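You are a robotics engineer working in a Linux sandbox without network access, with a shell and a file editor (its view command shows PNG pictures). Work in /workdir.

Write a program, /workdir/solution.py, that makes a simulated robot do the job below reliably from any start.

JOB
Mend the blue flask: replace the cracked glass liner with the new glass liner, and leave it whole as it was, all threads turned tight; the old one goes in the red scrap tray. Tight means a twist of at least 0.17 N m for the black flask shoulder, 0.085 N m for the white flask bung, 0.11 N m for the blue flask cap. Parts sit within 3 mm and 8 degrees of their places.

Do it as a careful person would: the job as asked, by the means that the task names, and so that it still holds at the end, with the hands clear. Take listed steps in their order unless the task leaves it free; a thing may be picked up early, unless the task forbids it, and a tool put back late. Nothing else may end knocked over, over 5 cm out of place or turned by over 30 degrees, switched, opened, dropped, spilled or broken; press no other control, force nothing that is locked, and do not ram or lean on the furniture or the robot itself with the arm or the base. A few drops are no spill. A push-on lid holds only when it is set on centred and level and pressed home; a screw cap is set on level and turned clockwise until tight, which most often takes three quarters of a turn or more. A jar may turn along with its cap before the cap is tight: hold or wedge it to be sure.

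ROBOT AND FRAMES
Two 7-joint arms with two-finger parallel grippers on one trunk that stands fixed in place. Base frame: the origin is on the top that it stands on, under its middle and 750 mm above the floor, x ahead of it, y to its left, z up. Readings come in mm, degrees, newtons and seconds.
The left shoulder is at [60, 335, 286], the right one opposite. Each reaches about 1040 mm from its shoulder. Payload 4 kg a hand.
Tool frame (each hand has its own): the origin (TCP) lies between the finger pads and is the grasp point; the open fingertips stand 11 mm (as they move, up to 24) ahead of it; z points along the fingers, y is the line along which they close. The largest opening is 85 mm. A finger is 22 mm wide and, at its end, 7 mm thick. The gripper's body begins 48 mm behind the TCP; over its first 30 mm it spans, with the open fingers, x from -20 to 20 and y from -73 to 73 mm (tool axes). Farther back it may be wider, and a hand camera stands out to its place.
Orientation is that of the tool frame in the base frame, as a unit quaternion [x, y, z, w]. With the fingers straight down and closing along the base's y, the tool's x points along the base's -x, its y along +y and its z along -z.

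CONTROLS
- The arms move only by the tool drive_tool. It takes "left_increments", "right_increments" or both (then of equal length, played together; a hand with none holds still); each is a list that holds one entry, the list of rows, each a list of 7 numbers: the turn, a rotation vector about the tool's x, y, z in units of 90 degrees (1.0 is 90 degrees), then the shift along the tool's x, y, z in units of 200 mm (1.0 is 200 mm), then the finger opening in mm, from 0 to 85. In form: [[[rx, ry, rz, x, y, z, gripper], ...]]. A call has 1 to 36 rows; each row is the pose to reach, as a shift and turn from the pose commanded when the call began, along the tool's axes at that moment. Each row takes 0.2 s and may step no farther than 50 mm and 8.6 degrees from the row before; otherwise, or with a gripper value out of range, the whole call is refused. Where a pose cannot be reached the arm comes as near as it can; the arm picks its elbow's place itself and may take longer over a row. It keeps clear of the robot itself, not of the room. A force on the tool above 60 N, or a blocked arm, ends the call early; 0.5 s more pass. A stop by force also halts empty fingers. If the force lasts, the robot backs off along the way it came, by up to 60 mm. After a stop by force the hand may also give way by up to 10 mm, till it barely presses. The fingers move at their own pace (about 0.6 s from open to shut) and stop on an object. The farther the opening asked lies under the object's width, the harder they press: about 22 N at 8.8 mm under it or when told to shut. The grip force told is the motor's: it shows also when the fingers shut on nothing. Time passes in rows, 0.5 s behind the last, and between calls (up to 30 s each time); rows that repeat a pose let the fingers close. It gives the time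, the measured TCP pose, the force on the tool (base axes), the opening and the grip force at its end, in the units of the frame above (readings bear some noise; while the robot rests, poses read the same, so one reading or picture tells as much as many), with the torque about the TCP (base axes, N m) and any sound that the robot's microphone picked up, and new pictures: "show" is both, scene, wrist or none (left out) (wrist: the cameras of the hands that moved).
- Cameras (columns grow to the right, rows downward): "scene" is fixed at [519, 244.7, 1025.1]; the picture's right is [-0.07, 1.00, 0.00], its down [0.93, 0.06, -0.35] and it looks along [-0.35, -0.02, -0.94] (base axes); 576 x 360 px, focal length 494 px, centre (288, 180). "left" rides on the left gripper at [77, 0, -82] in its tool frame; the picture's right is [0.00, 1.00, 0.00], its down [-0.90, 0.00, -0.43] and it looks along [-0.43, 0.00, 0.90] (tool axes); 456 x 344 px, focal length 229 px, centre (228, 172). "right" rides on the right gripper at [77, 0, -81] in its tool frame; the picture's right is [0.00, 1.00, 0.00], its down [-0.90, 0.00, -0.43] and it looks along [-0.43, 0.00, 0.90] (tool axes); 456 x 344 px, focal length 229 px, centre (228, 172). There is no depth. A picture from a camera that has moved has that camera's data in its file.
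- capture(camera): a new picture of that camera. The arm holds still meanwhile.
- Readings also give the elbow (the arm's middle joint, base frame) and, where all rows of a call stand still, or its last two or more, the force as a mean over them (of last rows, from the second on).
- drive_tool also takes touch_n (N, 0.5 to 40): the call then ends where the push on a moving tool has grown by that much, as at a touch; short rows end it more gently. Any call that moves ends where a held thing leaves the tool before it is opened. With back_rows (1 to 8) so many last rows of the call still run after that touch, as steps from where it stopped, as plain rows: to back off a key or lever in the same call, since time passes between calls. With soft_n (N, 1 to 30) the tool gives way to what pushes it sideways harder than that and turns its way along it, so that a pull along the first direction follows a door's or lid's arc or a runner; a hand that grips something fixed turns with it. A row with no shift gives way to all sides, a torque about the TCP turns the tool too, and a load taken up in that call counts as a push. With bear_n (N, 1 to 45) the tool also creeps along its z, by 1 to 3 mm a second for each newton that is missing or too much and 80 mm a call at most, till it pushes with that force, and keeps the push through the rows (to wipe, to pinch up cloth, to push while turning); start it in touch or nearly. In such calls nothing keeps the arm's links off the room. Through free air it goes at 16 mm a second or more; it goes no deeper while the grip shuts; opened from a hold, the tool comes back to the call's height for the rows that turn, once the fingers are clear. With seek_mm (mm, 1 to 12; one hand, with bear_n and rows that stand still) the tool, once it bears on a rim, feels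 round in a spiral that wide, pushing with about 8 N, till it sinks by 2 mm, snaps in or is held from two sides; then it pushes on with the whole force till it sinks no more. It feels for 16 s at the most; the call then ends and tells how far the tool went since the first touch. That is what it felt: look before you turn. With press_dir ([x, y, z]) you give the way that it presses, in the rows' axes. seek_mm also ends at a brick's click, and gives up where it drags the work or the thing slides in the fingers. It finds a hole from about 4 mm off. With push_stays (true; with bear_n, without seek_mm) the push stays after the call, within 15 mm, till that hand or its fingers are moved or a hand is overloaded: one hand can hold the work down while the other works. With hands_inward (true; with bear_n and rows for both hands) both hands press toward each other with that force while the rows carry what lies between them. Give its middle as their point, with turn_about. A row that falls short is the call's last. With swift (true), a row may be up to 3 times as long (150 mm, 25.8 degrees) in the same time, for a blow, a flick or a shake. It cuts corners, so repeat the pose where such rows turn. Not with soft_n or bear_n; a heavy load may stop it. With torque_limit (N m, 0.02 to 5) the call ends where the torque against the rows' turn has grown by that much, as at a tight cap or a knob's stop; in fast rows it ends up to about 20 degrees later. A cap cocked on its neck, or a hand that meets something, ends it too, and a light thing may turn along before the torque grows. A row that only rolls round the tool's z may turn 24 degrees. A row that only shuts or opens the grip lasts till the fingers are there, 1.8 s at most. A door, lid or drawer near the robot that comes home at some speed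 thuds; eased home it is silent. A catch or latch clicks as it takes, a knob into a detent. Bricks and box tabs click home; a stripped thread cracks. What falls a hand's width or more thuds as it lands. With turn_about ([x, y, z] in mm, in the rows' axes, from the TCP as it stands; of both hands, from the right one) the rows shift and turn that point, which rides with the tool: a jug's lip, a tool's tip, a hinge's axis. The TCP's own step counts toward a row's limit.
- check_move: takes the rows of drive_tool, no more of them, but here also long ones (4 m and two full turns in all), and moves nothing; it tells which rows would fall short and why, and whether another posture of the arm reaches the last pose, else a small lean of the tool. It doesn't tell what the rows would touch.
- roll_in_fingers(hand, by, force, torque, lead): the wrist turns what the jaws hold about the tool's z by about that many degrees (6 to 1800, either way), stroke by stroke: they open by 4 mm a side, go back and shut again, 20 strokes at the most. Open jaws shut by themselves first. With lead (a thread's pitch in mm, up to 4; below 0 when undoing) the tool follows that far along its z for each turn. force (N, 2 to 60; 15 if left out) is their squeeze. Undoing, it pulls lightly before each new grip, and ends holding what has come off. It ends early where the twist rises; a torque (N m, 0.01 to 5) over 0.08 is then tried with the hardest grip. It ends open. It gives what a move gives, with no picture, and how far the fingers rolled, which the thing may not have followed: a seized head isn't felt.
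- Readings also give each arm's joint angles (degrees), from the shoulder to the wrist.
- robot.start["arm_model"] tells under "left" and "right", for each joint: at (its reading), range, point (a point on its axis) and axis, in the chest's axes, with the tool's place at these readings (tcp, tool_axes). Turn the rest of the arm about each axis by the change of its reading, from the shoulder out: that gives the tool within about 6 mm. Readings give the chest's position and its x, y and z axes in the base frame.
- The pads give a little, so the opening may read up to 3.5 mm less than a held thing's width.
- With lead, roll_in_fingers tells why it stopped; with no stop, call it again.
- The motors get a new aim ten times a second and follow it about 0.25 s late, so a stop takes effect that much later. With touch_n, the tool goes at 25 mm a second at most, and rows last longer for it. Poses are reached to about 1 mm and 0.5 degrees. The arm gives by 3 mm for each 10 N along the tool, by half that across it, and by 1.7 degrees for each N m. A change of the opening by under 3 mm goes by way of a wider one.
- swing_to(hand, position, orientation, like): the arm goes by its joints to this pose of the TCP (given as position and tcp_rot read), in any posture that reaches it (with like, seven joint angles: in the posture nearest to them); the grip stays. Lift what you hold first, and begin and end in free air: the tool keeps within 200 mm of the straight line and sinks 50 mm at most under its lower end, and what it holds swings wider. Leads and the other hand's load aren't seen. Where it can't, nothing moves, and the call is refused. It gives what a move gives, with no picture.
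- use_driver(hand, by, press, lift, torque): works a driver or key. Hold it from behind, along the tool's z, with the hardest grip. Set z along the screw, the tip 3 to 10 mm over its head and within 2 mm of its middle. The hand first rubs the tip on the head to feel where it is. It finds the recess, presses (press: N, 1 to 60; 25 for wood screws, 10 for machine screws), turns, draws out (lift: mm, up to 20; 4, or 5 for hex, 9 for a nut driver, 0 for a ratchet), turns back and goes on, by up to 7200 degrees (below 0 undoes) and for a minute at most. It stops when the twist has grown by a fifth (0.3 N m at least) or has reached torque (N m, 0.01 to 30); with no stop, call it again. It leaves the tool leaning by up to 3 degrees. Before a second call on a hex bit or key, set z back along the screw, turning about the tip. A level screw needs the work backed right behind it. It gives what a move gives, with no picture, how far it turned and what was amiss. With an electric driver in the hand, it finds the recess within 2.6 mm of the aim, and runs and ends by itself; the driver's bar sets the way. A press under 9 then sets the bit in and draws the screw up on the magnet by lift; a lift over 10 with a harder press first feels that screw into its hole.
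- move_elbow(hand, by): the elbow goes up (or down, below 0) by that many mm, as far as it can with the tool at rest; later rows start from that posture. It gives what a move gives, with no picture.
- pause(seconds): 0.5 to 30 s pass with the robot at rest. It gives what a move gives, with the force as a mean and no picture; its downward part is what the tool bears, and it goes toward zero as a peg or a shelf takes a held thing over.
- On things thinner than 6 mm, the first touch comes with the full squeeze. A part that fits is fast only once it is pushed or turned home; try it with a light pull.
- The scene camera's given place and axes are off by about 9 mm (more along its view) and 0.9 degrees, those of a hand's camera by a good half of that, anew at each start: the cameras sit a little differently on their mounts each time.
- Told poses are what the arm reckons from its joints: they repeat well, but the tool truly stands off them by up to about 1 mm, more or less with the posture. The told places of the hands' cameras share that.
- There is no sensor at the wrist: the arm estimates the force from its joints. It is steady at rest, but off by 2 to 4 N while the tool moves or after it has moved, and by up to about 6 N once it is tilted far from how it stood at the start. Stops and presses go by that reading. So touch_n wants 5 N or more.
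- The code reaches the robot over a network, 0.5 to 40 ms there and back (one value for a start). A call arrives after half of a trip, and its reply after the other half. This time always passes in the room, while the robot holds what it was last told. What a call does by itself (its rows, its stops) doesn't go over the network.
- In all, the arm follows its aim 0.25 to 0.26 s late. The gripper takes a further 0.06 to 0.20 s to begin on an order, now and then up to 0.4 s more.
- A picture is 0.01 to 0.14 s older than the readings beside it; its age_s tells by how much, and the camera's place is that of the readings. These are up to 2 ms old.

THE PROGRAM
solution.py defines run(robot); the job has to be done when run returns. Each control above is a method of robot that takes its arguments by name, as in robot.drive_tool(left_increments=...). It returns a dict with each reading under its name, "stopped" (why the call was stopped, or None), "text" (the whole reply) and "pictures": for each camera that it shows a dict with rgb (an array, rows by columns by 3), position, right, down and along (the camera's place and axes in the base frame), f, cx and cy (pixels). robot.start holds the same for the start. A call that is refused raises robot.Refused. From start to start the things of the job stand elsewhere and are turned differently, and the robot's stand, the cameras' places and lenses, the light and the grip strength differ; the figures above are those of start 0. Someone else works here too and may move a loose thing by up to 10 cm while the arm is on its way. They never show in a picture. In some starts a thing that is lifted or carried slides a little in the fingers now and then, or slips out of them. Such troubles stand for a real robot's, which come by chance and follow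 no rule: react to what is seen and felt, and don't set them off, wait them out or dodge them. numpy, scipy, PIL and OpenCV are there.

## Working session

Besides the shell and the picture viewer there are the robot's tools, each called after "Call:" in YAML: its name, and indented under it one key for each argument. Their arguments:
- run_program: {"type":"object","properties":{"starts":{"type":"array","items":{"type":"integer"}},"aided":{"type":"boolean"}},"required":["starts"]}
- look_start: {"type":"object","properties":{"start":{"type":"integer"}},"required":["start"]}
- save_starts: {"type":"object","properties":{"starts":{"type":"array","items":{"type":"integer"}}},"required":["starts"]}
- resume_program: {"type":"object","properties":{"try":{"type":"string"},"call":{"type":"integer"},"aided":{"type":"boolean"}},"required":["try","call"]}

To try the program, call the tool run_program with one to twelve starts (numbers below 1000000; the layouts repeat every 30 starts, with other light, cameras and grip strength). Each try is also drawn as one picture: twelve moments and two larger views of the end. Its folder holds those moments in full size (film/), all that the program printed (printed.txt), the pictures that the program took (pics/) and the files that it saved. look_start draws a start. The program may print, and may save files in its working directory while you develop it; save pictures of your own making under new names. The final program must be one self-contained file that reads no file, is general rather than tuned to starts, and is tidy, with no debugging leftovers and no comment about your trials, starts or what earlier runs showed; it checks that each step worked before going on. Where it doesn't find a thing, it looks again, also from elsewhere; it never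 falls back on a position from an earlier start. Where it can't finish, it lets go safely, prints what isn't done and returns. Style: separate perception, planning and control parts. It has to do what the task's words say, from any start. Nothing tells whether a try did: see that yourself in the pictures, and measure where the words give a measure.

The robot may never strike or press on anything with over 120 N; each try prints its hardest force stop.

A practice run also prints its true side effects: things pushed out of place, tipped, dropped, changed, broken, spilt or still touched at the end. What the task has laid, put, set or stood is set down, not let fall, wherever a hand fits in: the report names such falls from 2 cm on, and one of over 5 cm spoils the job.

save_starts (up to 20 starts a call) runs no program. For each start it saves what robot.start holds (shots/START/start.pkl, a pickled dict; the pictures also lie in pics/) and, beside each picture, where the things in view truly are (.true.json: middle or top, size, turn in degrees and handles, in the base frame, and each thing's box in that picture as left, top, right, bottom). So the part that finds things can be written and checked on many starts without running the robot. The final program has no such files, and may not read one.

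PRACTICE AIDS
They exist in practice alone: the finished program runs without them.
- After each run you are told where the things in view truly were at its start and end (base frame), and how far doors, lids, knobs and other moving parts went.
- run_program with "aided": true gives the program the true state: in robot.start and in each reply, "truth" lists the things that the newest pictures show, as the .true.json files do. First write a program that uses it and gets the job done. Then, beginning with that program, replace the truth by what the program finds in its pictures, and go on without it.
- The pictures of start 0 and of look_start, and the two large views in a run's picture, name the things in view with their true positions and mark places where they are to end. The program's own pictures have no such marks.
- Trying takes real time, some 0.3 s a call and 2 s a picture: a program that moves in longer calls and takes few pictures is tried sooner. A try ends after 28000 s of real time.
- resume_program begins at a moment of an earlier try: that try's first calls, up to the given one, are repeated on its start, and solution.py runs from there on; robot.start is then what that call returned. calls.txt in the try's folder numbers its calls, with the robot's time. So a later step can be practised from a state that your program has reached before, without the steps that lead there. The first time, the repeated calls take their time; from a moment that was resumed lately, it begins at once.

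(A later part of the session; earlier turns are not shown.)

```bash
cd /workdir; cat src/e_search.py; sed -n 1,290p src/f_job.py
```

```text
# ----------------------------------------------------------------------------
# Looking for things
# ----------------------------------------------------------------------------

class Scout:
    """Moves the cameras about, and tells the planner what they have found."""

    def __init__(self, link, planner):
        self.link, self.planner = link, planner
        self.hands = {side: Hand(link, planner, side) for side in planner.arms}
        self.flask_axis = {}        # as each hand has measured it
        self.overview = []

    def hand(self, side):
        """A hand to work with, once the other one is out of its way."""
        for other in self.hands.values():
            if other.side != side:
                other.rest()
        return self.hands[side]

    def search(self, what, spot, views, near, sides):
        """Add pictures from one place after another until spot(views) finds something."""
        found = spot(views) if views else None
        for side in sides:
            for pose in self.planner.lookouts(side, near):
                if found is not None:
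                    return found
                views.append(self.hand(side).look_from(pose))
                found = spot(views)
        if found is None:
            raise Failure(f"{what} is nowhere to be seen")
        return found

    def survey(self):
        """Find the flask, the new liner and the tray, and map the rest of the bench."""
        views = [View(self.link.readings["pictures"]["scene"])]
        for hand in sorted(self.hands.values(), key=lambda hand: -hand.arm.outward * hand.point[1]):
            hand.rest()
        views.append(self.link.look("scene"))
        xy = self.search(FLASK, spot_flask, views, (0.0, 0.0), list(self.hands))
        self.planner.things[FLASK] = flask_posts(xy, CAP.top)
        for side in self.planner.sides_by_distance(xy):
            self.study_flask(side)
        if not self.flask_axis:
            raise Failure("the flask cannot be made out from close by")
        xy = self.planner.place_of(FLASK)
        self.find_liner(NEW_LINER, self.overview, xy, (250.0, 480.0))
        self.find_tray(self.overview, xy, (250.0, 520.0), list(self.flask_axis))
        self.map_clutter()

    def study_flask(self, side):
        """Measure the flask's axis from all round, and with it how the hand's camera sits."""
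        xy, views = self.planner.place_of(FLASK), []
        for z, order in ((HOIST, 1), (CRUISE, -1)):
            for pose in self.planner.viewpoints(side, xy, z)[::order]:
                views.append(self.hand(side).look_from(pose))
            if not views:
                return
            places = grid(xy, 110.0, 4.0)
            xy, _ = peak(places, sum(drum_likeness(view, CAP, places) for view in views))
            xy, share = fit_outline(views, CAP, xy, calibrate=True)
            if share < 0.25:
                return
            self.planner.things[FLASK] = flask_posts(xy, CAP.top)
        self.flask_axis[side] = xy
        self.overview += views

    def look_round(self, hand, xy, z=CRUISE):
        """Pictures of a place from several sides."""
        poses = self.planner.viewpoints(hand.side, xy, z)
        return [hand.look_from(pose) for pose in poses[::1 if poses and hand.pose.yaw < poses[1].yaw else -1]]

    def study_neck(self, hand):
        """Pictures of the open flask.  Its axis is taken anew: the case has play in its holder."""
        hand.grip(span_of(BUFFER))
        views = self.look_round(hand, self.flask_axis[hand.side])
        xy = sight_mouth(views, NECK_TOP, self.flask_axis[hand.side])
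        print("DBG neck", xy)
        if xy is not None:
            self.flask_axis[hand.side] = xy
        return views

    def buffer_perch(self, hand):
        """How the buffer ring rests on the neck, or None."""
        views = self.study_neck(hand)
        return find_perch(views, BUFFER_RING, self.flask_axis[hand.side])

    def map_clutter(self):
        self.planner.take_clutter(clutter_of(self.overview, self.planner.fixtures))

    def find_liner(self, load, views, near, reach):
        def spot(views):
            elsewhere = self.planner.posts([load.name]) + [MAST_RING]
            return spot_liner(views, near, reach, elsewhere, clutter_of(views, self.planner.fixtures))

        sides = [side for side in self.planner.sides_by_distance(near) if side in self.flask_axis]
        self.planner.things[load.name] = posts_of(load, self.search(load.name, spot, views, near, sides))

    def find_tray(self, views, near, reach, sides):
        xy = self.search(TRAY, lambda views: spot_tray(views, near, reach), views, near, sides)
        self.planner.things[TRAY] = posts_of(OLD_LINER, xy)

    def find_again(self, hand, load, near):
        """Look for a load that has come to stand somewhere on the bench, beginning near a place."""
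        def spot(views):
            return spot_drum(views, lowered(load.drum, load.seat), near, 300.0, flask)

        views, flask = self.look_round(hand, near, HOIST), self.planner.things[FLASK][1:]
        if load.drum is None:
            return self.find_liner(load, views, near, 300.0)
        self.planner.things[load.name] = posts_of(load, self.search(load.name, spot, views, near, [hand.side]))

    def find_parking(self, side, load):
        """Pick a free place on the bench for a load, and keep it free."""
        def spot(_):
            self.map_clutter()
            return self.planner.parking(side, load, near)

        near = self.planner.place_of(FLASK)
        self.planner.things[load.name] = posts_of(
            load, self.search(f"a free place for {load.name}", spot, self.overview, near, [side]))


# ----------------------------------------------------------------------------
# The job
# ----------------------------------------------------------------------------

THREAD_TURN, THREAD_RISE = 540.0, 5.0
RISEN = 2.0             # a shoulder that stands so much higher is no longer tight
# Fingers that shut on the cap at this height can then bear on the shoulder's ledge.
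# A hard push there keeps the case from turning along in its holder.
CAP_GRIP, HARD_PUSH, LIGHT_PUSH = TOP.seat + TOP.hang, 40.0, 7.0
SHOULDER_GRIP = 159.5
SHOULDER_TWIST, CAP_TWIST = 0.28, 0.16
FINGERTIPS = 23.5       # how far nearly shut fingers reach beyond the TCP
# Offsets at which a part that catches on an edge is tried again, the nearest first.
HOPS = np.array([(0.0, 0.0)] + [radius * heading(angle + 30.0 * (radius == 2.3))
                                for radius in (1.3, 2.3, 3.0) for angle in (180, 0, 60, 240, 120, 300)])


class Job:
    """The steps of the repair.  Each can be begun anew after a part has gone astray."""

    def __init__(self, robot):
        self.link = Link(robot)
        self.planner = Planner(robot.start)
        self.scout = Scout(self.link, self.planner)
        self.turner = self.tight_height = None
        self.top_loose = False
        self.where = {load.name: FLASK for load in (TOP, SEALS, BUFFER, OLD_LINER)} | {NEW_LINER.name: BENCH}

    def steps(self):
        return [("find the things", self.prepare),
                ("take the top off", self.remove_top),
                ("take the upper rings off", self.remove_seals),
                ("take the buffer ring off", self.remove_buffer),
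                ("put the cracked liner in the scrap tray", self.scrap_old_liner),
                ("put the new liner in", self.insert_new_liner),
                ("put the buffer ring back", self.refit_buffer),
                ("put the upper rings back", self.refit_seals),
                ("put the top back", self.refit_top),
                ("screw the shoulder tight", self.tighten_shoulder),
                ("make sure that the cap is tight", self.tighten_cap)]

    def carry_out(self, step):
        """Do a step; where a part goes astray, find it and begin again."""
        for _ in range(6):
            try:
                return step()
            except Lost as lost:
                print(f"Looking again: {lost}.")
                self.recover(lost.hand, lost.load)
        raise Failure("a part keeps going astray")

    def recover(self, hand, load):
        """Find out where a load has gone."""
        near = hand.point[:2]
        hand.grip(load.opening)
        hand.rise(max(CRUISE, hand.point[2]))
        hand.grip(span_of(load))
        if load is OLD_LINER and distance(near, self.planner.place_of(TRAY)) < 25.0:
            self.where[load.name] = TRAY
        elif distance(near, self.axis(hand)) < 40.0 and on_flask(
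                self.scout.look_round(hand, self.axis(hand)), load, self.axis(hand)):
            self.where[load.name] = FLASK
        else:
            self.scout.find_again(hand, load, near)
            self.where[load.name] = BENCH

    def give_up(self):
        """Set down what is held and fold the arms away, as far as that can be done."""
        self.link.calls_left = 100
        for hand in self.scout.hands.values():
            with suppress(Failure):
                if hand.load:
                    hand.rise(height_to_carry(hand.load), 10.0)
                    self.park(hand)
            with suppress(Failure):
                if hand.load:
                    hand.lower(hand.load.hang - 5.0, 5.0)
                if not hand.at_rest:
                    hand.let_go(hand.load.opening if hand.load else max(hand.opening, TOP.opening))
                    hand.rest()

    def prepare(self):
        self.scout.survey()
        self.turner = self.planner.turner(self.at_flask(TOP, SHOULDER_GRIP, CAP_GRIP + THREAD_RISE))
        for load in (TOP, SEALS, BUFFER):
            self.scout.find_parking(self.turner, load)

    # -- places

    def at_flask(self, load, *heights):
        heights = heights or (load.seat + load.hang - 5.0, 215.0)
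        return Stand(self.planner.place_of(FLASK), heights, span_of(load), (FLASK,))

    def on_bench(self, load, name):
        return Stand(self.planner.place_of(name), (load.hang, load.hang + 90.0), span_of(load), (name,))

    def flask_reaches(self, top):
        self.planner.things[FLASK] = flask_posts(self.planner.place_of(FLASK), top)

    def axis(self, hand):
        return self.scout.flask_axis[hand.side]

    def on_axis(self, hand, z):
        return hand.over(self.axis(hand), z)

    # -- moves at the flask

    def over_flask(self, hand, load, lean=0.0, yaw=None):
        """Bring a hand over the flask's axis."""
        height = height_to_carry(hand.load)
        if yaw is None:
            yaw = self.planner.yaw_at(hand.side, self.at_flask(load), lean)
        hand.travel(Pose(at(self.axis(hand), height), yaw, lean), height)

    def reach_down(self, hand, z):
        """Sink the open fingers along the flask's axis."""
        hand.go(self.on_axis(hand, 215.0))
        if hand.lower(z, 5.0) is not None:
            raise Failure("the fingers do not pass over the flask")
        hand.settle(1.0)

    def take_off(self, hand, load):
        if not hand.take(load):
            raise Lost(hand, load, "is not between the fingers")

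    def insert(self, hand, begin, seated, play, hops, wriggle=0.0):
        """Lower the load into its seat; tells whether it went in.

        Where its edge catches, it is turned clockwise by `wriggle` and then tried a little aside.
        """
        yaw = hand.pose.yaw
        for hop in hops:
            hand.pose = hand.pose._replace(yaw=yaw)
            hand.go(hand.over(self.axis(hand) + hop, begin), 0.7, 5.0)
            met = hand.lower(seated - 8.0, 3.0, seated)
            print("DBG insert", hop.round(1), met, seated)
            if wriggle and met is not None and met >= seated + play:
                hand.twist(-wriggle, 10.0, 4.0)
                met = hand.point[2]
                print("DBG wriggle", met)
            if met is None or met < seated + play:
                return True
            begin = met + 5.0
            hand.rise(begin, 5.0)
        return False

    def press(self, hand, opening, top, turn=0.0, touch=10.0):
        """Push on the neck or its rings with the fingertips; gives the height that holds them up."""
        stand = self.at_flask(SEALS)
        hand.grip(opening)
        self.over_flask(hand, SEALS, yaw=self.planner.yaw_like(
            hand.side, stand, self.planner.yaw_at(hand.side, stand) + turn))
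        hand.go(self.on_axis(hand, 205.0), 0.7)
        hand.lower(top + FINGERTIPS - 9.0, 3.0, top + FINGERTIPS, touch)
        reached = hand.point[2] - FINGERTIPS
        print("DBG press", opening, reached, top)
        hand.rise(215.0, 12.0)
        return reached

    # -- moves at the bench

    def set_down(self, hand, name, floor=0.0, fit=lambda xy: True):
        """Stand the load on the place that is kept for it, if that is fit; tells whether it did."""
        load, lean = hand.load, hand.pose.lean
        stand, z = self.on_bench(load, name), load.hang + floor
        yaw = self.planner.yaw_at(hand.side, stand, lean)
        hand.travel(Pose(at(stand.xy - rotated(hand.offset, yaw), z + 50.0), yaw, lean),
                    height_to_carry(load), (name,))
        if not fit(stand.xy):
            return False
        met = hand.lower(z - 7.0, 4.0, z)
        print("DBG set down", load.name, met, z)
        if met is not None and met > z + 20.0:
            return False
        hand.grip(load.opening)
        hand.rise(CRUISE)
        return True

    def park(self, hand):
        """Stand the load on a free place on the bench."""
        load = hand.load
        for _ in range(3):
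            if load.name not in self.planner.things:
                self.scout.find_parking(hand.side, load)
            if self.set_down(hand, load.name):
                self.where[load.name] = BENCH
                return
            self.planner.mark_taken(load.name)
        raise Failure(f"there is no place to stand {load.name}")

    def carrier(self, load):
        """(hand, lean) to bring a load from the bench to the flask."""
        sides = sorted(self.scout.flask_axis, key=lambda side: side != self.turner)
        side, lean = self.planner.carrier(sides, load, self.on_bench(load, load.name), self.at_flask(
            load, load.seat + load.hang, CASE.top + load.hang + 15.0))
        return self.scout.hand(side), lean

    def hover(self, hand, load, lean):
        """Bring the open fingers over a load; gives its exact place."""
        stand = self.on_bench(load, load.name)
        xy, yaw = stand.xy, self.planner.yaw_at(hand.side, stand, lean)
        hand.grip(span_of(load))
        sighted = None if load.drum else sight_mouth(self.scout.look_round(hand, xy), LINER_HEIGHT, xy)
        hand.travel(Pose(at(xy, CRUISE), yaw, lean), CRUISE)
        for reach, z in ((45.0 if load.drum else 14.0, CRUISE), (8.0, height_of(load) + 45.0)):
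            hand.go(Pose(at(xy, z), yaw, lean), 2.5)
            xy = locate_load(hand.look(), load, xy, reach)
            if xy is None:
                raise Lost(hand, load, "is not where it was")
        print("DBG hover", load.name, xy.round(1), sighted)
        return sighted if sighted is not None and distance(sighted, xy) < 5.0 else xy

    def grip_standing(self, hand, load, xy):
        """Sink the fingers from just over a load, and grip it."""
        hand.go(hand.over(xy, height_of(load) + 35.0))
        if hand.lower(load.hang, 5.0) is None:
            hand.settle(0.8)
            if hand.take(load, xy):
                return
        raise Lost(hand, load, "is not between the fingers")

    def pick_up(self, hand, load, lean):
        """Take a load from the bench."""
        xy = self.hover(hand, load, lean)
        self.planner.things[load.name] = posts_of(load, xy)
        if load.opening != hand.opening:
            hand.grip(load.opening)
        self.grip_standing(hand, load, xy)
        if load is SEALS:
            # A grip centres the rings one way; a second one across it does so the other way.
            xy = hand.point[:2]
            hand.grip(load.opening)
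            hand.rise(height_of(load) + 35.0)
            hand.go(hand.pose._replace(yaw=self.planner.yaw_like(
                hand.side, self.on_bench(load, load.name), hand.pose.yaw + 90.0)), 2.5)
            self.grip_standing(hand, load, xy)
        hand.rise(load.hang + 30.0, 10.0)
        del self.planner.things[load.name]

    def fetch(self, hand, load, lean=0.0):
        """Bring a load from the bench over the flask."""
        self.pick_up(hand, load, lean)
        self.see_load(hand)
        self.over_flask(hand, load, lean)
        self.see_load(hand)

    def see_load(self, hand):
        """Make sure by a picture of a ring that is held from inside: the fingers do not feel it."""
        load = hand.load
        if load.hold:
            hand.rise(CRUISE)
            held = lowered(load.drum, load.seat + load.hang - hand.point[2])
            if not ring_shows(hand.look(), held, hand.point[:2], 2.0):
                raise Lost(hand, load, "is not on the fingers")

    # -- the thread

    def stroke(self):
        return self.planner.stroke(self.turner, self.at_flask(TOP, SHOULDER_GRIP, CAP_GRIP + THREAD_RISE))

    def regrip(self, hand, yaw, z):
        """Take the top anew, at another yaw and height."""
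        hand.let_go(TOP.opening)
        hand.roll(yaw)
        hand.go(self.on_axis(hand, z)._replace(yaw=yaw))
        hand.grip(SHUT)

    def bear_on_ledge(self, hand, yaw, rise=0.0):
        """Hold the cap and push on the shoulder's ledge; gives how far that is above its tight place."""
        for _ in range(3):
            self.regrip(hand, yaw, CAP_GRIP + 2.0 + rise)
            hand.bear(HARD_PUSH)
            if hand.reading("grip_width") < 2.0 * CAP.radius + 2.0 and hand.point[2] > SHOULDER_GRIP + 2.0:
                self.tight_height = self.tight_height or hand.point[2]
                print("DBG ledge", hand.point[2], self.tight_height)
                return hand.point[2] - self.tight_height
        raise Failure("the fingertips find no hold on the shoulder")

    def run_out(self, hand, turned, until):
        """Turn the shoulder anticlockwise by its own wall, stroke by stroke."""
        low, high = self.stroke()
        while turned < until:
            self.regrip(hand, low, SHOULDER_GRIP + THREAD_RISE * min(turned / THREAD_TURN, 1.0))
            hand.twist(high - low, LIGHT_PUSH)
            turned += high - low

    def unscrew(self, hand):
        """Break the shoulder's thread loose and run it out, till the shoulder has risen."""
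```

```bash
cd /workdir; sed -n 291,560p src/f_job.py; cat tools/log.py; cat tools/s.sh tools/q.sh tools/mk.sh
```

```text
        low, high = self.stroke()
        rise = self.bear_on_ledge(hand, low)
        for _ in range(3):
            turned = 0.0
            if rise < RISEN:
                turned = min(high - low, 90.0)
                hand.twist(turned, HARD_PUSH)
            self.run_out(hand, turned, THREAD_TURN + 140.0)
            rise = self.bear_on_ledge(hand, low, THREAD_RISE / 2)
            if rise >= RISEN:
                return
        raise Failure("the shoulder does not come unscrewed")

    def lift_top(self, hand):
        """Lift the unscrewed top; where the flask comes along, stand it back.  Tells whether it is off."""
        self.regrip(hand, sum(self.stroke()) / 2, CAP_GRIP + THREAD_RISE)
        self.take_off(hand, TOP)
        hand.rise(CAP_GRIP + 55.0, 6.0)
        hand.rise(300.0)
        if ring_shows(hand.look(), LIP_SEAL, self.axis(hand), 5.0):
            return True
        if not self.insert(hand, 225.0, CAP_GRIP + THREAD_RISE, 9.0, HOPS):
            raise Failure("the flask does not go back into its holder")
        hand.grip(TOP.opening)
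        return False

    # -- the buffer ring on the neck

    def strip_buffer(self, hand):
        """Draw the seated buffer ring up and off the neck; tells whether the hand has it.

        It yields as it clears the neck, and must then be squeezed shut before it drops.
        """
        hand.grip(46.0)
        self.over_flask(hand, BUFFER)
        self.reach_down(hand, BUFFER.seat + 20.5)
        hand.grip(34.5)
        hand.move([self.on_axis(hand, NECK_TOP + 12.0)], 10.0)
        hand.move([self.on_axis(hand, NECK_TOP + 25.0)] * 2)
        if not hand.take(BUFFER):
            if hand.reading("grip_width") > 2.0 * NECK_RADIUS:
                hand.lower(NECK_TOP + 19.0, 3.0)
            hand.grip(46.0)
        hand.rise(215.0, 12.0)
        return hand.load is not None

    def unhook_buffer(self, hand, perch):
        """Take the cocked buffer ring off by its high side; tells whether the hand has it."""
        load, wall = BUFFER_BY_WALL, (BUFFER_RING.radius + BUFFER_RING.bore) / 2
        xy = perch.middle[:2] - (wall * heading(perch.tilt)[0] - 3.0) * heading(perch.toward)
        hand.grip(load.opening)
        self.over_flask(hand, load, yaw=self.planner.yaw_like(hand.side, self.at_flask(load), perch.toward + 90.0))
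        hand.go(hand.over(xy, 210.0))
        hand.lower(NECK_TOP + FINGERTIPS + 1.5, 3.0, touch=6.0)
        if hand.take(load):
            hand.offset = rotated(BUFFER_RING.bore * heading(perch.toward), -hand.pose.yaw)
        else:
            hand.grip(load.opening)
        hand.rise(215.0, 5.0)
        return hand.load is not None

    def free_buffer(self, hand, perch, turn):
        """Push a buffer ring that hangs level down the neck; put a cocked one on the bench."""
        if not perch.tilt:
            self.press(hand, 36.5, BUFFER_RING.top, turn)
        elif self.unhook_buffer(hand, perch):
            self.park(hand)

    def drop_buffer_on(self, hand):
        """Bring the buffer ring over the neck till the fingertips meet the rim, and let it slide down."""
        load = BUFFER_BY_BORE
        rim = self.press(hand, load.hold, NECK_TOP, touch=7.0)
        if abs(rim - NECK_TOP) > 4.0:
            raise Failure("the new liner does not stand at its height")
        self.scout.study_neck(hand)
        self.fetch(hand, load)
        if not self.insert(hand, rim + FINGERTIPS + 8.0, rim + FINGERTIPS, 1.2, 0.7 * HOPS):
            raise Failure("the buffer ring does not pass over the neck")
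        hand.grip(9.0)
        self.where[load.name] = FLASK
        hand.rise(215.0, 5.0)

    # -- taking apart

    def remove_top(self):
        hand = self.scout.hand(self.turner)
        for _ in range(3):
            if self.where[TOP.name] == BENCH:
                return self.flask_reaches(LIP_SEAL.top)
            hand.grip(TOP.opening)
            self.over_flask(hand, TOP, yaw=self.stroke()[0])
            self.reach_down(hand, CAP_GRIP + THREAD_RISE)
            if self.top_loose:
                self.run_out(hand, THREAD_TURN, THREAD_TURN + 60.0)
            else:
                self.unscrew(hand)
            self.top_loose = True
            if self.lift_top(hand):
                self.flask_reaches(LIP_SEAL.top)
                return self.park(hand)
            self.top_loose = False
        raise Failure("the top does not come off")

    def remove_seals(self):
        if self.where[SEALS.name] == FLASK:
            hand = self.scout.hand(self.turner)
            hand.grip(SEALS.opening)
            self.over_flask(hand, SEALS)
            self.reach_down(hand, SEALS.seat + SEALS.hang)
            self.take_off(hand, SEALS)
            hand.rise(215.0, 8.0)
            self.park(hand)

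    def remove_buffer(self):
        hand = self.scout.hand(self.turner)
        for attempt in range(8):
            if self.where[BUFFER.name] == BENCH:
                return
            perch = self.scout.buffer_perch(hand)
            if perch is None:
                raise Lost(hand, BUFFER, "is not on the neck")
            if not is_seated(perch):
                self.free_buffer(hand, perch, 60.0 * attempt)
            elif self.strip_buffer(hand):
                self.park(hand)
        raise Failure("the buffer ring does not come off")

    def scrap_old_liner(self):
        load = OLD_LINER
        if self.where[load.name] == TRAY:
            return
        source = (self.on_bench(load, load.name) if self.where[load.name] == BENCH
                  else self.at_flask(load, load.seat + load.hang, 240.0, HOIST))
        side, lean = self.planner.carrier(list(self.scout.flask_axis), load, source, self.on_bench(load, TRAY))
        hand = self.scout.hand(side)
        if self.where[load.name] == BENCH:
            self.pick_up(hand, load, lean)
        else:
            hand.grip(load.opening)
            self.over_flask(hand, load, lean)
            self.reach_down(hand, load.seat + load.hang)
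            self.take_off(hand, load)
            hand.rise(HOIST, 12.0)
        self.flask_reaches(CASE.top)
        for _ in range(3):
            if self.set_down(hand, TRAY, TRAY_FLOOR, lambda xy: in_tray(hand.look(), xy)):
                self.where[load.name] = TRAY
                return
            near = self.planner.place_of(TRAY)
            self.scout.find_tray(self.scout.look_round(hand, near, HOIST), near, 250.0, [side])
        raise Failure("the cracked liner finds no place in the tray")

    # -- putting together

    def insert_new_liner(self):
        load = NEW_LINER
        if self.where[load.name] == BENCH:
            hand, lean = self.carrier(load)
            self.fetch(hand, load, lean)
            if not self.insert(hand, CASE.top + load.hang + 10.0, load.seat + load.hang, 12.0, HOPS):
                raise Failure("the new liner does not go into the case")
            hand.grip(load.opening)
            self.where[load.name] = FLASK
            hand.rise(215.0)
        self.flask_reaches(LIP_SEAL.top)

    def refit_buffer(self):
        for attempt in range(10):
            if self.where[BUFFER.name] == BENCH:
                hand, _ = self.carrier(BUFFER_BY_BORE)
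                self.drop_buffer_on(hand)
            elif not attempt:
                hand = self.scout.hand(self.turner)
            perch = self.scout.buffer_perch(hand)
            if perch is None:
                raise Lost(hand, BUFFER, "is not on the neck")
            if is_seated(perch):
                return
            self.free_buffer(hand, perch, 60.0 * attempt)
        raise Failure("the buffer ring does not slide down the neck")

    def refit_seals(self):
        hand, seated = None, SEALS.seat + SEALS.hang
        for _ in range(6):
            if self.where[SEALS.name] == FLASK:
                break
            hand, _ = self.carrier(SEALS)
            self.scout.study_neck(hand)
            self.fetch(hand, SEALS)
            hand.go(self.on_axis(hand, NECK_TOP + SEALS.hang + 3.5), 0.5)
            met = hand.lower(seated - 7.0, 2.0, seated)
            print("DBG seals", met)
            if met is None or met < seated + 6.0:
                hand.grip(SEALS.opening)
                self.where[SEALS.name] = FLASK
            hand.rise(215.0, 6.0 if hand.load else ROW_SHIFT)
            if hand.load:
                self.park(hand)
        else:
            raise Failure("the upper rings do not go on the neck")
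        hand = hand or self.scout.hand(self.turner)
        if not any(abs(self.press(hand, 27.0, LIP_SEAL.top, turn) - LIP_SEAL.top) < 2.0 for turn in (0, 60, 120)):
            raise Failure("the lip seal does not sit down on the neck")

    def refit_top(self):
        if self.where[TOP.name] == BENCH:
            hand, _ = self.carrier(TOP)
            self.fetch(hand, TOP)
            # A top that stays caught on the last ring is let go there: it drops in as it is turned.
            seated = CAP_GRIP + THREAD_RISE
            if not (self.insert(hand, LIP_SEAL.top + TOP.hang + 8.0, seated, 3.0, 0.55 * HOPS[:5], 20.0)
                    or self.insert(hand, hand.point[2], seated, 9.0, HOPS, 20.0)):
                raise Failure("the top does not go over the rings")
            hand.grip(TOP.opening)
            self.where[TOP.name] = FLASK
            hand.rise(CRUISE)
        self.flask_reaches(CAP.top + THREAD_RISE)

    def tighten_shoulder(self):
        hand = self.scout.hand(self.turner)
        low, high = self.stroke()
        hand.grip(TOP.opening)
        self.over_flask(hand, TOP, yaw=high)
        self.reach_down(hand, CAP_GRIP + THREAD_RISE)
        for turned in np.arange(0.0, THREAD_TURN - 250.0, high - low):
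            self.regrip(hand, high, CAP_GRIP + THREAD_RISE * (1.0 - turned / THREAD_TURN))
            hand.twist(low - high, LIGHT_PUSH)
        for _ in range(math.ceil(THREAD_TURN / (high - low)) + 3):
            rise = self.bear_on_ledge(hand, high)
            stopped = hand.twist(low - high, HARD_PUSH, 8.0, torque_limit=SHOULDER_TWIST)
            print("DBG tighten", rise, high - hand.pose.yaw, stopped, hand.reading("wrist_torque"))
            if stopped and high - hand.pose.yaw < 15.0:
                if rise >= RISEN:
                    raise Failure("the shoulder jams before it is as far down as it was")
                return
        raise Failure("the shoulder does not come tight")

    def tighten_cap(self):
        """Turn the cap alone, with the fingertips clear of the shoulder."""
        hand = self.scout.hand(self.turner)
        low, high = self.stroke()
        for push in (20.0, 24.0, 28.0, 32.0):
            self.regrip(hand, high, CAP_GRIP + 8.0)
            hand.bear(push)
            stopped = hand.twist(max(low - high, -45.0), push, 4.0, torque_limit=CAP_TWIST)
            print("DBG cap", push, hand.point[2], high - hand.pose.yaw, stopped, hand.reading("wrist_torque"))
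            if stopped:
                break
        else:
            raise Failure("the cap is not felt to come tight")
        hand.let_go(TOP.opening)
        hand.rise(CRUISE)
        hand.rest()
        self.link.look("scene")  # DBG


def run(robot):
    job = Job(robot)
    steps = job.steps()
    for done, (_, step) in enumerate(steps):
        try:
            job.carry_out(step)
        except Failure as failure:
            job.give_up()
            print(f"Stopped: {failure}. Not done: {'; '.join(name for name, _ in steps[done:])}.")
            return
    print("The flask is mended.")


_print = print
_logf = open('log.txt', 'w', buffering=1)
def print(*a):
    _print(*a, file=_logf)
    if str(a[0]).startswith(('Looking', 'Stopped', 'The flask')): _print(*a)


_call = Link.call
_n = [0]
def _tr(r):
    out = []
    for t in r.get('truth') or []:
        if 'centre' in t and any(k in t['name'] for k in ('liner','ring','seal','flask cap','shoulder','case','bung','scrap')):
            w = t['name'].split(); k = w[0] if w[-1] in ('liner', 'ring', 'seal') else w[-1]
            out.append(f"{k}:{[int(v) for v in t['centre']]}y{t['yaw']:.0f}t{t['tilt']}".replace(' ', ''))
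    return ' '.join(out)
def logged(self, name, **kw):
    r = _call(self, name, **kw); _n[0] += 1
    if name == 'capture':
        print(f"#{_n[0]} look {kw['camera']} {_tr(r)}"); return r
    side = kw.get('hand') or ('left' if 'left_increments' in kw else 'right')
    n = len(kw.get(side+'_increments',[[]])[0])
    opts = {k: v for k, v in kw.items() if 'increments' not in k and k != 'hand'}
    A = Rotation.from_quat(r[side+'_tcp_rot']).as_matrix()
    keys = ('time','left_','right_','chest','pictures','stopped')
    extra = ' | '.join(l[:110] for l in r['text'].splitlines() if not l.startswith(keys) and 'joints allow' not in l)
    print(f"#{_n[0]} [{r['time']:.1f}] {name[:5] if name!='drive_tool' else ''}{side[0]} n={n} {opts or ''} p={r[side+'_position']} yaw={bearing(A[:,1])-90:.0f} tilt={math.degrees(math.acos(min(1,-A[2,2]))):.1f} F={r[side+'_wrist_force']} w={r[side+'_grip_width']} {'STOP '+r['stopped'].split('): ')[-1][:40] if r['stopped'] else ''} {extra}")
    return r
Link.call = logged
import pickle as _pk
def _save(job, k):
    sc = job.scout
    st = dict(things={n: [tuple(p) for p in g] for n, g in job.planner.things.items()}, clutter=job.planner.clutter.astype(np.float32),
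              axis=sc.flask_axis, job={a: v for a, v in vars(job).items() if a not in ('link', 'planner', 'scout')},
              hands={s: dict(err=h.lens.error, opening=h.opening, at_rest=h.at_rest, aim=h.aim, pose=tuple(h.pose)) for s, h in sc.hands.items()}, call=_n[0])
    _pk.dump(st, open(f'state{k}.pkl', 'wb'))
_steps = Job.steps
FIRST = 0
def _steps_logged(job):
    def wrap(k, name, f):
        def g():
            _save(job, k); print('STEP', k, name, 'after call', _n[0]); return f()
        return g
    return [(name, wrap(k, name, f)) for k, (name, f) in enumerate(_steps(job))][FIRST:]
Job.steps = _steps_logged
#!/bin/sh
# s.sh run start... : summary
r=$1; shift
for s in "$@"; do echo "== $s"; grep "DBG\|STEP\|Looking\|Stopped\|mended\|RESULT\|leant\|out of reach" /workdir/runs/${r}_start$s/log.txt | sed 's/DBG //; s/Perch(middle=array//; s/\([0-9]\.[0-9]\)[0-9]*/\1/g; s/  */ /g; s/STEP \([0-9]*\) .* after call /S\1@/; s/row [0-9]* of [0-9]*//' | cut -c1-${W:-110} | tr '\n' ';' | sed 's/;S\([0-9]\)/\nS\1/g'; echo; done
#!/bin/sh
# q.sh run start : log with only the wanted truths (env K = regex of names to keep)
python - "$1" "$2" "${3:-0}" "${4:-99999}" <<'P'
import re,sys,os
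keep=os.environ.get('K','green|cracked|case'); n=0
for l in open(f'/workdir/runs/{sys.argv[1]}_start{sys.argv[2]}/log.txt'):
    l=l.rstrip()
    if l.startswith('#'): n=int(l.split()[0][1:])
    if not int(sys.argv[3])<=n<=int(sys.argv[4]): continue
    if ' look ' in l: w=l.split(); l=' '.join(w[:3]+[x for x in w[3:] if re.match(keep,x)])
    l=re.sub(r'STOP the force on the tool changed by as much','TOUCH',l); l=re.sub(r' tilt=0\.\d','',l); l=l.replace("{'touch_n': ","t").replace("{'bear_n': ","b").replace('.0}','').replace(', ',',')
    print(re.sub(r'  +',' ',l)[:int(os.environ.get('W',170))])
P
#!/bin/sh
cd /workdir
(cat src/a_base.py src/b_perception.py; echo; echo; cat src/c_planning.py; echo; echo; cat src/d_control.py src/e_search.py src/f_job.py) > solution.py
for f in "$@"; do cat $f >> solution.py; done
python -c "import ast;ast.parse(open('solution.py').read())" && wc -l solution.py
```

```bash
cd /workdir; tools/s.sh 060 30 31 50 58; ls runs/060_start30 | head -30; echo; tools/q.sh 060 30 | tail -40
```

```text
== 30
S0@0
S1@37;ledge 166.4 166.4;#51 [132.0] r n=6 p=[174.6, 349.8, 173.8] yaw=-138 tilt=0.3 F=[0.7, 0.3, -0.2] w=79.9 right hand out of reach,;#52 [132.7] r n=11 p=[174.8, 349.8, 173.8] yaw=-137 tilt=0.3 F=[1.0, -0.1, 0.0] w=79.9 right hand out of reach;#53 [133.5] r n=11 p=[174.8, 349.7, 173.7] yaw=-137 tilt=0.3 F=[1.2, 0.0, 0.2] w=79.9 right hand out of reach,;#54 [134.2] r n=11 p=[174.8, 349.7, 173.7] yaw=-137 tilt=0.3 F=[1.4, -0.2, -0.1] w=79.9 right hand out of reac;#55 [134.9] r n=11 p=[174.8, 349.7, 173.7] yaw=-137 tilt=0.3 F=[1.5, -0.2, -0.1] w=79.9 right hand out of reac;#56 [135.6] r n=11 p=[174.8, 349.7, 173.7] yaw=-137 tilt=0.3 F=[1.3, -0.4, 0.1] w=79.9 right hand out of reach;#57 [136.3] r n=11 p=[174.8, 349.7, 173.7] yaw=-137 tilt=0.3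 F=[1.5, -0.6, 0.4] w=79.9 right hand out of reach;#59 [138.1] r n=36 p=[174.8, 349.7, 173.7] yaw=-137 tilt=0.3 F=[1.6, -0.1, 0.4] w=79.9 right hand out of reach;Stopped: the right hand does not get to [174. 350. 160.]. Not done: take the top off; take the upper rings off;
== 31
S0@0
S1@37;ledge 164.4 164.4;ledge 169.9 164.4;set down the flask's top 53.0 52.0
S2@97;set down the pair of upper rings 24.3 24.0
S3@107;neck [123.5 49.9];perch 0.8 ([123.5, 49.9, 143.5 ]), tilt=0.0, toward=0.0);neck [122.7 51.0];perch 0.8 ([122.7, 51.0, 143.5 ]), tilt=0.0, toward=0.0);neck [122.7 50.2];perch 0.8 ([122.7, 50.2, 143.5 ]), tilt=0.0, toward=0.0);neck [122.6 50.0];perch 0.8 ([122.6, 50.0, 143.5 ]), tilt=0.0, toward=0.0);neck [122.9 51.0];perch 0.7 ([122.9, 51.0, 143.5 ]), tilt=0.0, toward=0.0);neck [125.3 50.3];perch 0.8 ([125.3, 50.3, 143.5 ]), tilt=0.0, toward=0.0);Stopped: the left arm is held up on its way: stopped in row 19 (left hand): the force on the tool passed its l;
== 50
S0@0
S1@31;ledge 166.2 166.2;ledge 170.5 166.2;set down the flask's top 53.5 52.0
S2@103;Stopped: the left arm is held up on its way: stopped in row 27 (left hand): the force on the tool passed its l;
== 58
S0@0
S1@35;ledge 165.6 165.6;ledge 169.9 165.6;set down the flask's top 52.4 52.0
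S2@96;set down the pair of upper rings 24.5 24.0
S3@106;neck [175.3 -1.4];perch 0.7 ([175.3, -1.4, 143.5 ]), tilt=0.0, toward=0.0);neck [175.4 -1.5];perch 0.7 ([175.4, -1.5, 143.5 ]), tilt=0.0, toward=0.0);neck [175.5 -2.1];perch 0.7 ([175.5, -2.1, 143.5 ]), tilt=0.0, toward=0.0);neck [174.9 -1.8];perch 0.7 ([174.9, -1.8, 143.5 ]), tilt=0.0, toward=0.0);neck [175.1 -1.8];perch 0.7 ([175.1, -1.8, 143.5 ]), tilt=0.0, toward=0.0);neck [174.6 -1.5];perch 0.7 ([174.6, -1.5, 143.5 ]), tilt=0.0, toward=0.0);neck [174.4 -1.5];perch 0.7 ([174.4, -1.5, 143.5 ]), tilt=0.0, toward=0.0);neck [174.2 -1.9];perch 0.7 ([174.2, -1.9, 143.5 ]), tilt=0.0, toward=0.0);Stopped: the buffer ring does not come off. Not done: take the buffer ring off; put the cracked liner in the s;
calls.txt
film
film.png
log.txt
pics
printed.txt
solution.py
state0.pkl
state1.pkl

#26 look right case:[175,350,69]y90t0
#27 [89.3] r n=20 p=[175.9,349.7,236.2] yaw=-130 tilt=2.0 F=[0.1,1.4,0.0] w=85.1
#28 look right case:[175,350,69]y90t0
#29 [93.9] r n=19 p=[175.8,350.2,236.0] yaw=-175 tilt=2.2 F=[0.4,3.2,0.4] w=85.1
#30 look right case:[175,350,69]y90t0
#31 [98.5] r n=19 p=[176.8,350.5,235.7] yaw=-219 tilt=2.2 F=[-0.3,1.2,-1.5] w=85.1
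#32 [99.4] r n=2 p=[176.9,350.4,235.5] yaw=-219 tilt=2.2 F=[-0.1,1.3,-1.8] w=85.1
#33 [100.3] r n=2 p=[176.9,350.4,235.5] yaw=-219 tilt=2.2 F=[-0.1,1.6,-1.5] w=85.1
#34 [101.2] r n=2 p=[176.9,350.4,235.5] yaw=-219 tilt=2.2 F=[0.1,1.7,-1.8] w=85.1
#35 [102.2] r n=2 p=[176.9,350.4,235.5] yaw=-219 tilt=2.2 F=[0.1,1.4,-1.6] w=85.1
#36 [103.1] r n=2 p=[176.9,350.4,235.5] yaw=-219 tilt=2.2 F=[0.0,1.4,-1.6] w=85.1
#37 look right case:[175,350,69]y90t0
STEP 1 take the top off after call 37
#38 [109.5] r n=1 p=[176.2,350.2,235.8] yaw=-219 tilt=2.2 F=[1.3,-0.8,-0.1] w=79.9
#39 [115.3] r n=24 p=[176.6,350.0,235.8] yaw=-215 tilt=2.0 F=[1.2,1.2,-0.4] w=80.5
#40 [116.2] r n=2 p=[173.9,350.3,234.9] yaw=-215 tilt=2.0 F=[-0.1,2.1,-0.6] w=79.9
#41 [117.1] r n=2 p=[173.6,350.5,215.0] yaw=-215 F=[0.6,0.7,-1.1] w=79.9
#42 [119.2] r n=8 t7 p=[173.6,350.5,176.5] yaw=-215 F=[0.3,0.3,0.6] w=79.9
#43 [119.9] r n=1 p=[173.9,350.5,177.0] yaw=-215 F=[-0.4,0.1,-0.2] w=79.9
#44 [120.7] r n=1 p=[173.8,350.7,185.4] yaw=-215 F=[-0.4,1.3,-1.9] w=79.9
#45 [121.6] r n=2 p=[174.3,350.1,173.4] yaw=-215 F=[-0.8,1.4,1.2] w=80.5
#46 [123.2] r n=1 p=[174.5,350.2,173.5] yaw=-215 F=[-0.1,1.4,0.6] w=58.9
#47 [125.1] r n=7 b40 p=[174.3,350.8,166.4] yaw=-214 F=[-0.9,-2.7,36.6] w=58.9
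DBG ledge 166.4 166.4
#48 [127.9] r n=8 b40 p=[175.0,350.7,167.0] yaw=-124 tilt=1.0 F=[-1.8,-6.6,39.0] w=58.9
#49 [129.9] r n=7 b3 p=[174.6,350.6,167.4] yaw=-124 F=[-0.1,0.5,2.8] w=58.9
#50 [131.0] r n=1 p=[174.0,349.5,165.4] yaw=-124 F=[0.4,0.2,0.6] w=79.9
#51 [132.0] r n=6 p=[174.6,349.8,173.8] yaw=-138 F=[0.7,0.3,-0.2] w=79.9 right hand out of reach,approached as far as the arm can: row 2 (row 2: the arm would meet the ot
#52 [132.7] r n=11 p=[174.8,349.8,173.8] yaw=-137 F=[1.0,-0.1,0.0] w=79.9 right hand out of reach,approached as far as the arm can: row 1 (row 1: the arm would meet the o
#53 [133.5] r n=11 p=[174.8,349.7,173.7] yaw=-137 F=[1.2,0.0,0.2] w=79.9 right hand out of reach,approached as far as the arm can: row 1 (row 1: the arm would meet the ot
#54 [134.2] r n=11 p=[174.8,349.7,173.7] yaw=-137 F=[1.4,-0.2,-0.1] w=79.9 right hand out of reach,approached as far as the arm can: row 1 (row 1: the arm would meet the 
#55 [134.9] r n=11 p=[174.8,349.7,173.7] yaw=-137 F=[1.5,-0.2,-0.1] w=79.9 right hand out of reach,approached as far as the arm can: row 1 (row 1: the arm would meet the 
#56 [135.6] r n=11 p=[174.8,349.7,173.7] yaw=-137 F=[1.3,-0.4,0.1] w=79.9 right hand out of reach,approached as far as the arm can: row 1 (row 1: the arm would meet the o
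#57 [136.3] r n=11 p=[174.8,349.7,173.7] yaw=-137 F=[1.5,-0.6,0.4] w=79.9 right hand out of reach,approached as far as the arm can: row 1 (row 1: the arm would meet the o
#58 [137.0] r n=1 p=[174.8,349.7,173.7] yaw=-137 F=[1.7,-0.4,0.6] w=79.9
#59 [138.1] r n=36 p=[174.8,349.7,173.7] yaw=-137 F=[1.6,-0.1,0.4] w=79.9 right hand out of reach,approached as far as the arm can: row 1 (row 1: the arm would meet the o
#60 [139.4] r n=4 p=[228.6,339.5,178.3] yaw=-144 F=[-0.1,3.9,0.2] w=79.9
#61 [144.9] r n=24 p=[252.8,-530.0,446.3] yaw=-225 F=[-0.3,3.5,-0.9] w=79.9
#62 [145.8] r n=2 p=[258.2,-527.0,450.2] yaw=-225 F=[-0.3,-0.1,-1.2] w=79.9
Stopped: the right hand does not get to [174. 350. 160.]. Not done: take the top off; take the upper rings off; take the buffer ring off; put the cracked liner in the scr
```

```bash
cd /workdir; tools/s.sh 060 38 43 33 39 42 48
```

```text
== 38
S0@0
S1@17;ledge 164.6 164.6;ledge 168.2 164.6;set down the flask's top 51.9 52.0
S2@73;set down the pair of upper rings 23.9 24.0
S3@83;neck [174.1 650.2 ];perch 0.8 ([174.1, 650.2 , 143.5 ]), tilt=0.0, toward=0.0);set down the buffer ring 23.5 25.5
S4@106;set down the cracked liner 155.6 155.0
S5@118;hover the new liner [ 57.4 684.6] [ 56.4 684.0];insert [0. 0.] 167.3 167.0
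S6@142;press 15.5 165.9 166.0;neck [174.7 650.8];hover the buffer ring [197.4 810.4] None;Looking again: the buffer ring is not on the fingers.
S6@176;press 15.5 165.8 166.0;neck [174.7 650.2];hover the buffer ring [164.8 788.4] None;insert [0. 0.] 189.6 189.3;neck [174.6 650.1];perch 0.7 ([174.6, 650.1, 143.5 ]), tilt=0.0, toward=0.0)
S7@216;neck [174.7 650.1];hover the pair of upper rings [285.3 578.9] None;seals 171.1;press 27.0 168.4 169.0
S8@252;Looking again: the flask's top is not where it was.
S8@265;hover the flask's top [273. 732.9] None;insert [0. 0.] 177.7 177.0
S9@281;ledge 164.8 164.6;tighten 0.2 119.8 None [-0.4, -0.1, -0.1];ledge 165.2 164.6;tighten 0.5 58.3 stopped in row 8 (left hand): the torque grew by the amount asked; the commanded pose is now ;ledge 163.6 164.6;tighten -1.0 0.9 stopped in row 2 (left hand): the torque grew by the amount asked; the commanded pose is now 
S10@319;cap 20.0 164.7 35.2 stopped in row 11 (left hand): the torque grew by the amount asked; the commanded pose is ;The flask is mended.;
== 43
S0@0
S1@34;ledge 165.3 165.3;ledge 167.9 165.3;set down the flask's top 52.3 52.0
S2@91;set down the pair of upper rings 24.5 24.0
S3@101;neck [172.9 -50.6];perch 0.8 ([172.9, -50.6, 143.5 ]), tilt=0.0, toward=0.0);neck [173.1 -50.4];perch 0.8 ([173.1, -50.4, 143.5 ]), tilt=0.0, toward=0.0);set down the buffer ring 25.6 25.5
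S4@141;set down the cracked liner 155.0 155.0
S5@153;hover the new liner [271.4 -43.9] [272.2 -42.8];insert [0. 0.] 246.0 167.0;insert [-1.3 0. ] 166.9 167.0
S6@184;press 15.5 166.7 166.0;neck [173.0 -49.0];hover the buffer ring [ 270.3 -150.3] None;insert [0. 0.] 190.1 190.2;neck [173.2 -49.3];perch 0.8 ([173.2, -49.3, 143.5 ]), tilt=0.0, toward=0.0)
S7@229;neck [173.4 -49.1];hover the pair of upper rings [ 328.3 -262.1] None;seals 172.0;press 27.0 169.2 169.0
S8@270;hover the flask's top [61.2 90.8] None;insert [0. 0.] 183.2 177.0;wriggle 176.3
S9@293;ledge 166.4 165.3;tighten 1.0 120.2 None [-0.0, -0.1, 0.0];ledge 166.1 165.3;tighten 0.7 31.6 stopped in row 5 (right hand): the torque grew by the amount asked; the commanded pose is now;ledge 165.1 165.3;tighten -0.2 20.1 stopped in row 4 (right hand): the torque grew by the amount asked; the commanded pose is no;ledge 165.1 165.3;tighten -0.2 1.4 stopped in row 2 (right hand): the torque grew by the amount asked; the commanded pose is now
S10@340;cap 20.0 165.9 8.7 stopped in row 4 (right hand): the torque grew by the amount asked; the commanded pose is n;The flask is mended.;
== 33
S0@0
S1@35;ledge 164.2 164.2;ledge 170.5 164.2;set down the flask's top 51.5 52.0
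S2@92;set down the pair of upper rings 23.9 24.0
S3@103;neck [ 173.1 -200.2];perch 0.8 ([ 173.1, -200.2, 143.5 ]), tilt=0.0, toward=0.0);neck [ 172.9 -200.4 ];perch 0.8 ([ 172.9, -200.4 , 143.5 ]), tilt=0.0, toward=0.0);set down the buffer ring 26.2 25.5
S4@145;set down the cracked liner 154.1 155.0
S5@156;hover the new liner [ 280.1 -440.2] [ 279.5 -440.7];insert [0. 0.] 167.1 167.0
S6@185;press 15.5 167.3 166.0;neck [ 173.3 -201.1];hover the buffer ring [ 300.1 -241.7] None;insert [0. 0.] 190.5 190.8;neck [ 173.5 -200.8];perch 0.8 ([ 173.5 , -200.8, 143.5 ]), tilt=0.0, toward=0.0)
S7@228;neck [ 173.4 -201.1];hover the pair of upper rings [ 286.4 -130.5] None;seals 171.5;press 27.0 169.7 169.0
S8@265;hover the flask's top [ 75.3 -116.1] None;insert [0. 0.] 176.3 177.0
S9@282;ledge 165.4 164.2;tighten 1.2 119.6 None [0.0, 0.7, 0.0];ledge 164.2 164.2;tighten 0.0 71.1 stopped in row 10 (left hand): the torque grew by the amount asked; the commanded pose is now;ledge 165.0 164.2;tighten 0.8 2.8 stopped in row 2 (left hand): the torque grew by the amount asked; the commanded pose is now t
S10@320;cap 20.0 165.8 1.4 stopped in row 2 (left hand): the torque grew by the amount asked; the commanded pose is no;The flask is mended.;
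== 39
S0@0
S1@34;ledge 165.2 165.2;ledge 168.2 165.2;set down the flask's top 52.4 52.0
S2@90;set down the pair of upper rings 24.7 24.0
S3@100;neck [175.1 -50.6];perch 0.7 ([175.1, -50.6, 143.5 ]), tilt=0.0, toward=0.0);set down the buffer ring 26.0 25.5
S4@121;set down the cracked liner 155.1 155.0
S5@136;hover the new liner [112.5 180.4] [111.1 181.4 ];insert [0. 0.] 246.8 167.0;insert [-1.3 0. ] 167.3 167.0
S6@176;press 15.5 166.2 166.0;neck [173.7 -51.4];hover the buffer ring [204. 71.8] None;insert [0. 0.] 190.0 189.7;neck [173.7 -51.4];perch 0.7 ([173.7, -51.4, 143.5 ]), tilt=0.0, toward=0.0)
S7@219;neck [174.6 -51.6];hover the pair of upper rings [302.3 -94. ] None;seals 173.3;press 27.0 169.1 169.0
S8@257;hover the flask's top [287.8 18.1] None;insert [0. 0.] 177.5 177.0
S9@277;ledge 165.2 165.2;tighten 0.0 120.1 None [0.0, 0.1, -0.0];ledge 165.7 165.2;tighten 0.5 60.8 stopped in row 9 (right hand): the torque grew by the amount asked; the commanded pose is now;ledge 163.9 165.2;tighten -1.2 5.8 stopped in row 3 (right hand): the torque grew by the amount asked; the commanded pose is now
S10@316;cap 20.0 174.7 6.1 stopped in row 3 (right hand): the torque grew by the amount asked; the commanded pose is n;The flask is mended.;
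== 42
S0@0
S1@37;ledge 165.8 165.8;ledge 170.0 165.8;set down the flask's top 52.9 52.0
S2@98;set down the pair of upper rings 24.4 24.0
S3@108;neck [174.4 48.3];perch 0.8 ([174.4, 48.3, 143.5 ]), tilt=0.0, toward=0.0);set down the buffer ring 25.5 25.5
S4@129;set down the cracked liner 155.1 155.0
S5@142;hover the new liner [183.1 -86.3] [182.8 -84.9];insert [0. 0.] 166.9 167.0
S6@167;press 15.5 166.7 166.0;neck [175.0 48.9];hover the buffer ring [ 61.8 -92.2] None;insert [0. 0.] 190.5 190.2;neck [174.9 49.2];perch 0.8 ([174.9 , 49.2, 143.5 ]), tilt=0.0, toward=0.0)
S7@207;neck [174.9 49.1];hover the pair of upper rings [ 385.3 -176.6] None;seals 171.3;press 27.0 169.3 169.0
S8@247;hover the flask's top [300.7 5.3] None;insert [0. 0.] 176.1 177.0
S9@264;ledge 167.1 165.8;tighten 1.2 119.9 None [-0.1, 0.2, 0.0];ledge 166.1 165.8;tighten 0.2 65.5 stopped in row 9 (left hand): the torque grew by the amount asked; the commanded pose is now ;ledge 165.4 165.8;tighten -0.4 2.9 stopped in row 2 (left hand): the torque grew by the amount asked; the commanded pose is now 
S10@305;cap 20.0 176.6 2.8 stopped in row 3 (left hand): the torque grew by the amount asked; the commanded pose is no;The flask is mended.;
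== 48
S0@0
S1@17;ledge 165.2 165.2;ledge 168.8 165.2;set down the flask's top 51.7 52.0
S2@74;set down the pair of upper rings 24.1 24.0
S3@84;neck [175.0 651.0];perch 0.8 ([175.0, 651.0, 143.5 ]), tilt=0.0, toward=0.0);neck [175.3 651.0 ];perch 0.8 ([175.3, 651.0 , 143.5 ]), tilt=0.0, toward=0.0);set down the buffer ring 25.8 25.5
S4@123;set down the cracked liner 155.0 155.0
S5@134;hover the new liner [ 58.8 586.1] [ 58.8 584.3];insert [0. 0.] 166.8 167.0
S6@156;press 15.5 166.7 166.0;neck [174.1 650.7];hover the buffer ring [103.4 804.9] None;insert [0. 0.] 190.1 190.2;neck [174.6 650.8];perch 0.7 ([174.6, 650.8, 143.5 ]), tilt=0.0, toward=0.0)
S7@198;neck [174.9 650.4];hover the pair of upper rings [285.1 721.2] None;seals 170.2;press 27.0 169.1 169.0
S8@237;hover the flask's top [203.6 776.1] None;insert [0. 0.] 177.0 177.0
S9@253;ledge 165.9 165.2;tighten 0.7 120.0 None [-0.2, -0.0, 0.0];ledge 165.8 165.2;tighten 0.6 56.4 stopped in row 9 (left hand): the torque grew by the amount asked; the commanded pose is now ;ledge 164.7 165.2;tighten -0.5 10.2 stopped in row 3 (left hand): the torque grew by the amount asked; the commanded pose is now
S10@291;cap 20.0 180.3 0.9 stopped in row 2 (left hand): the torque grew by the amount asked; the commanded pose is no;The flask is mended.;
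```

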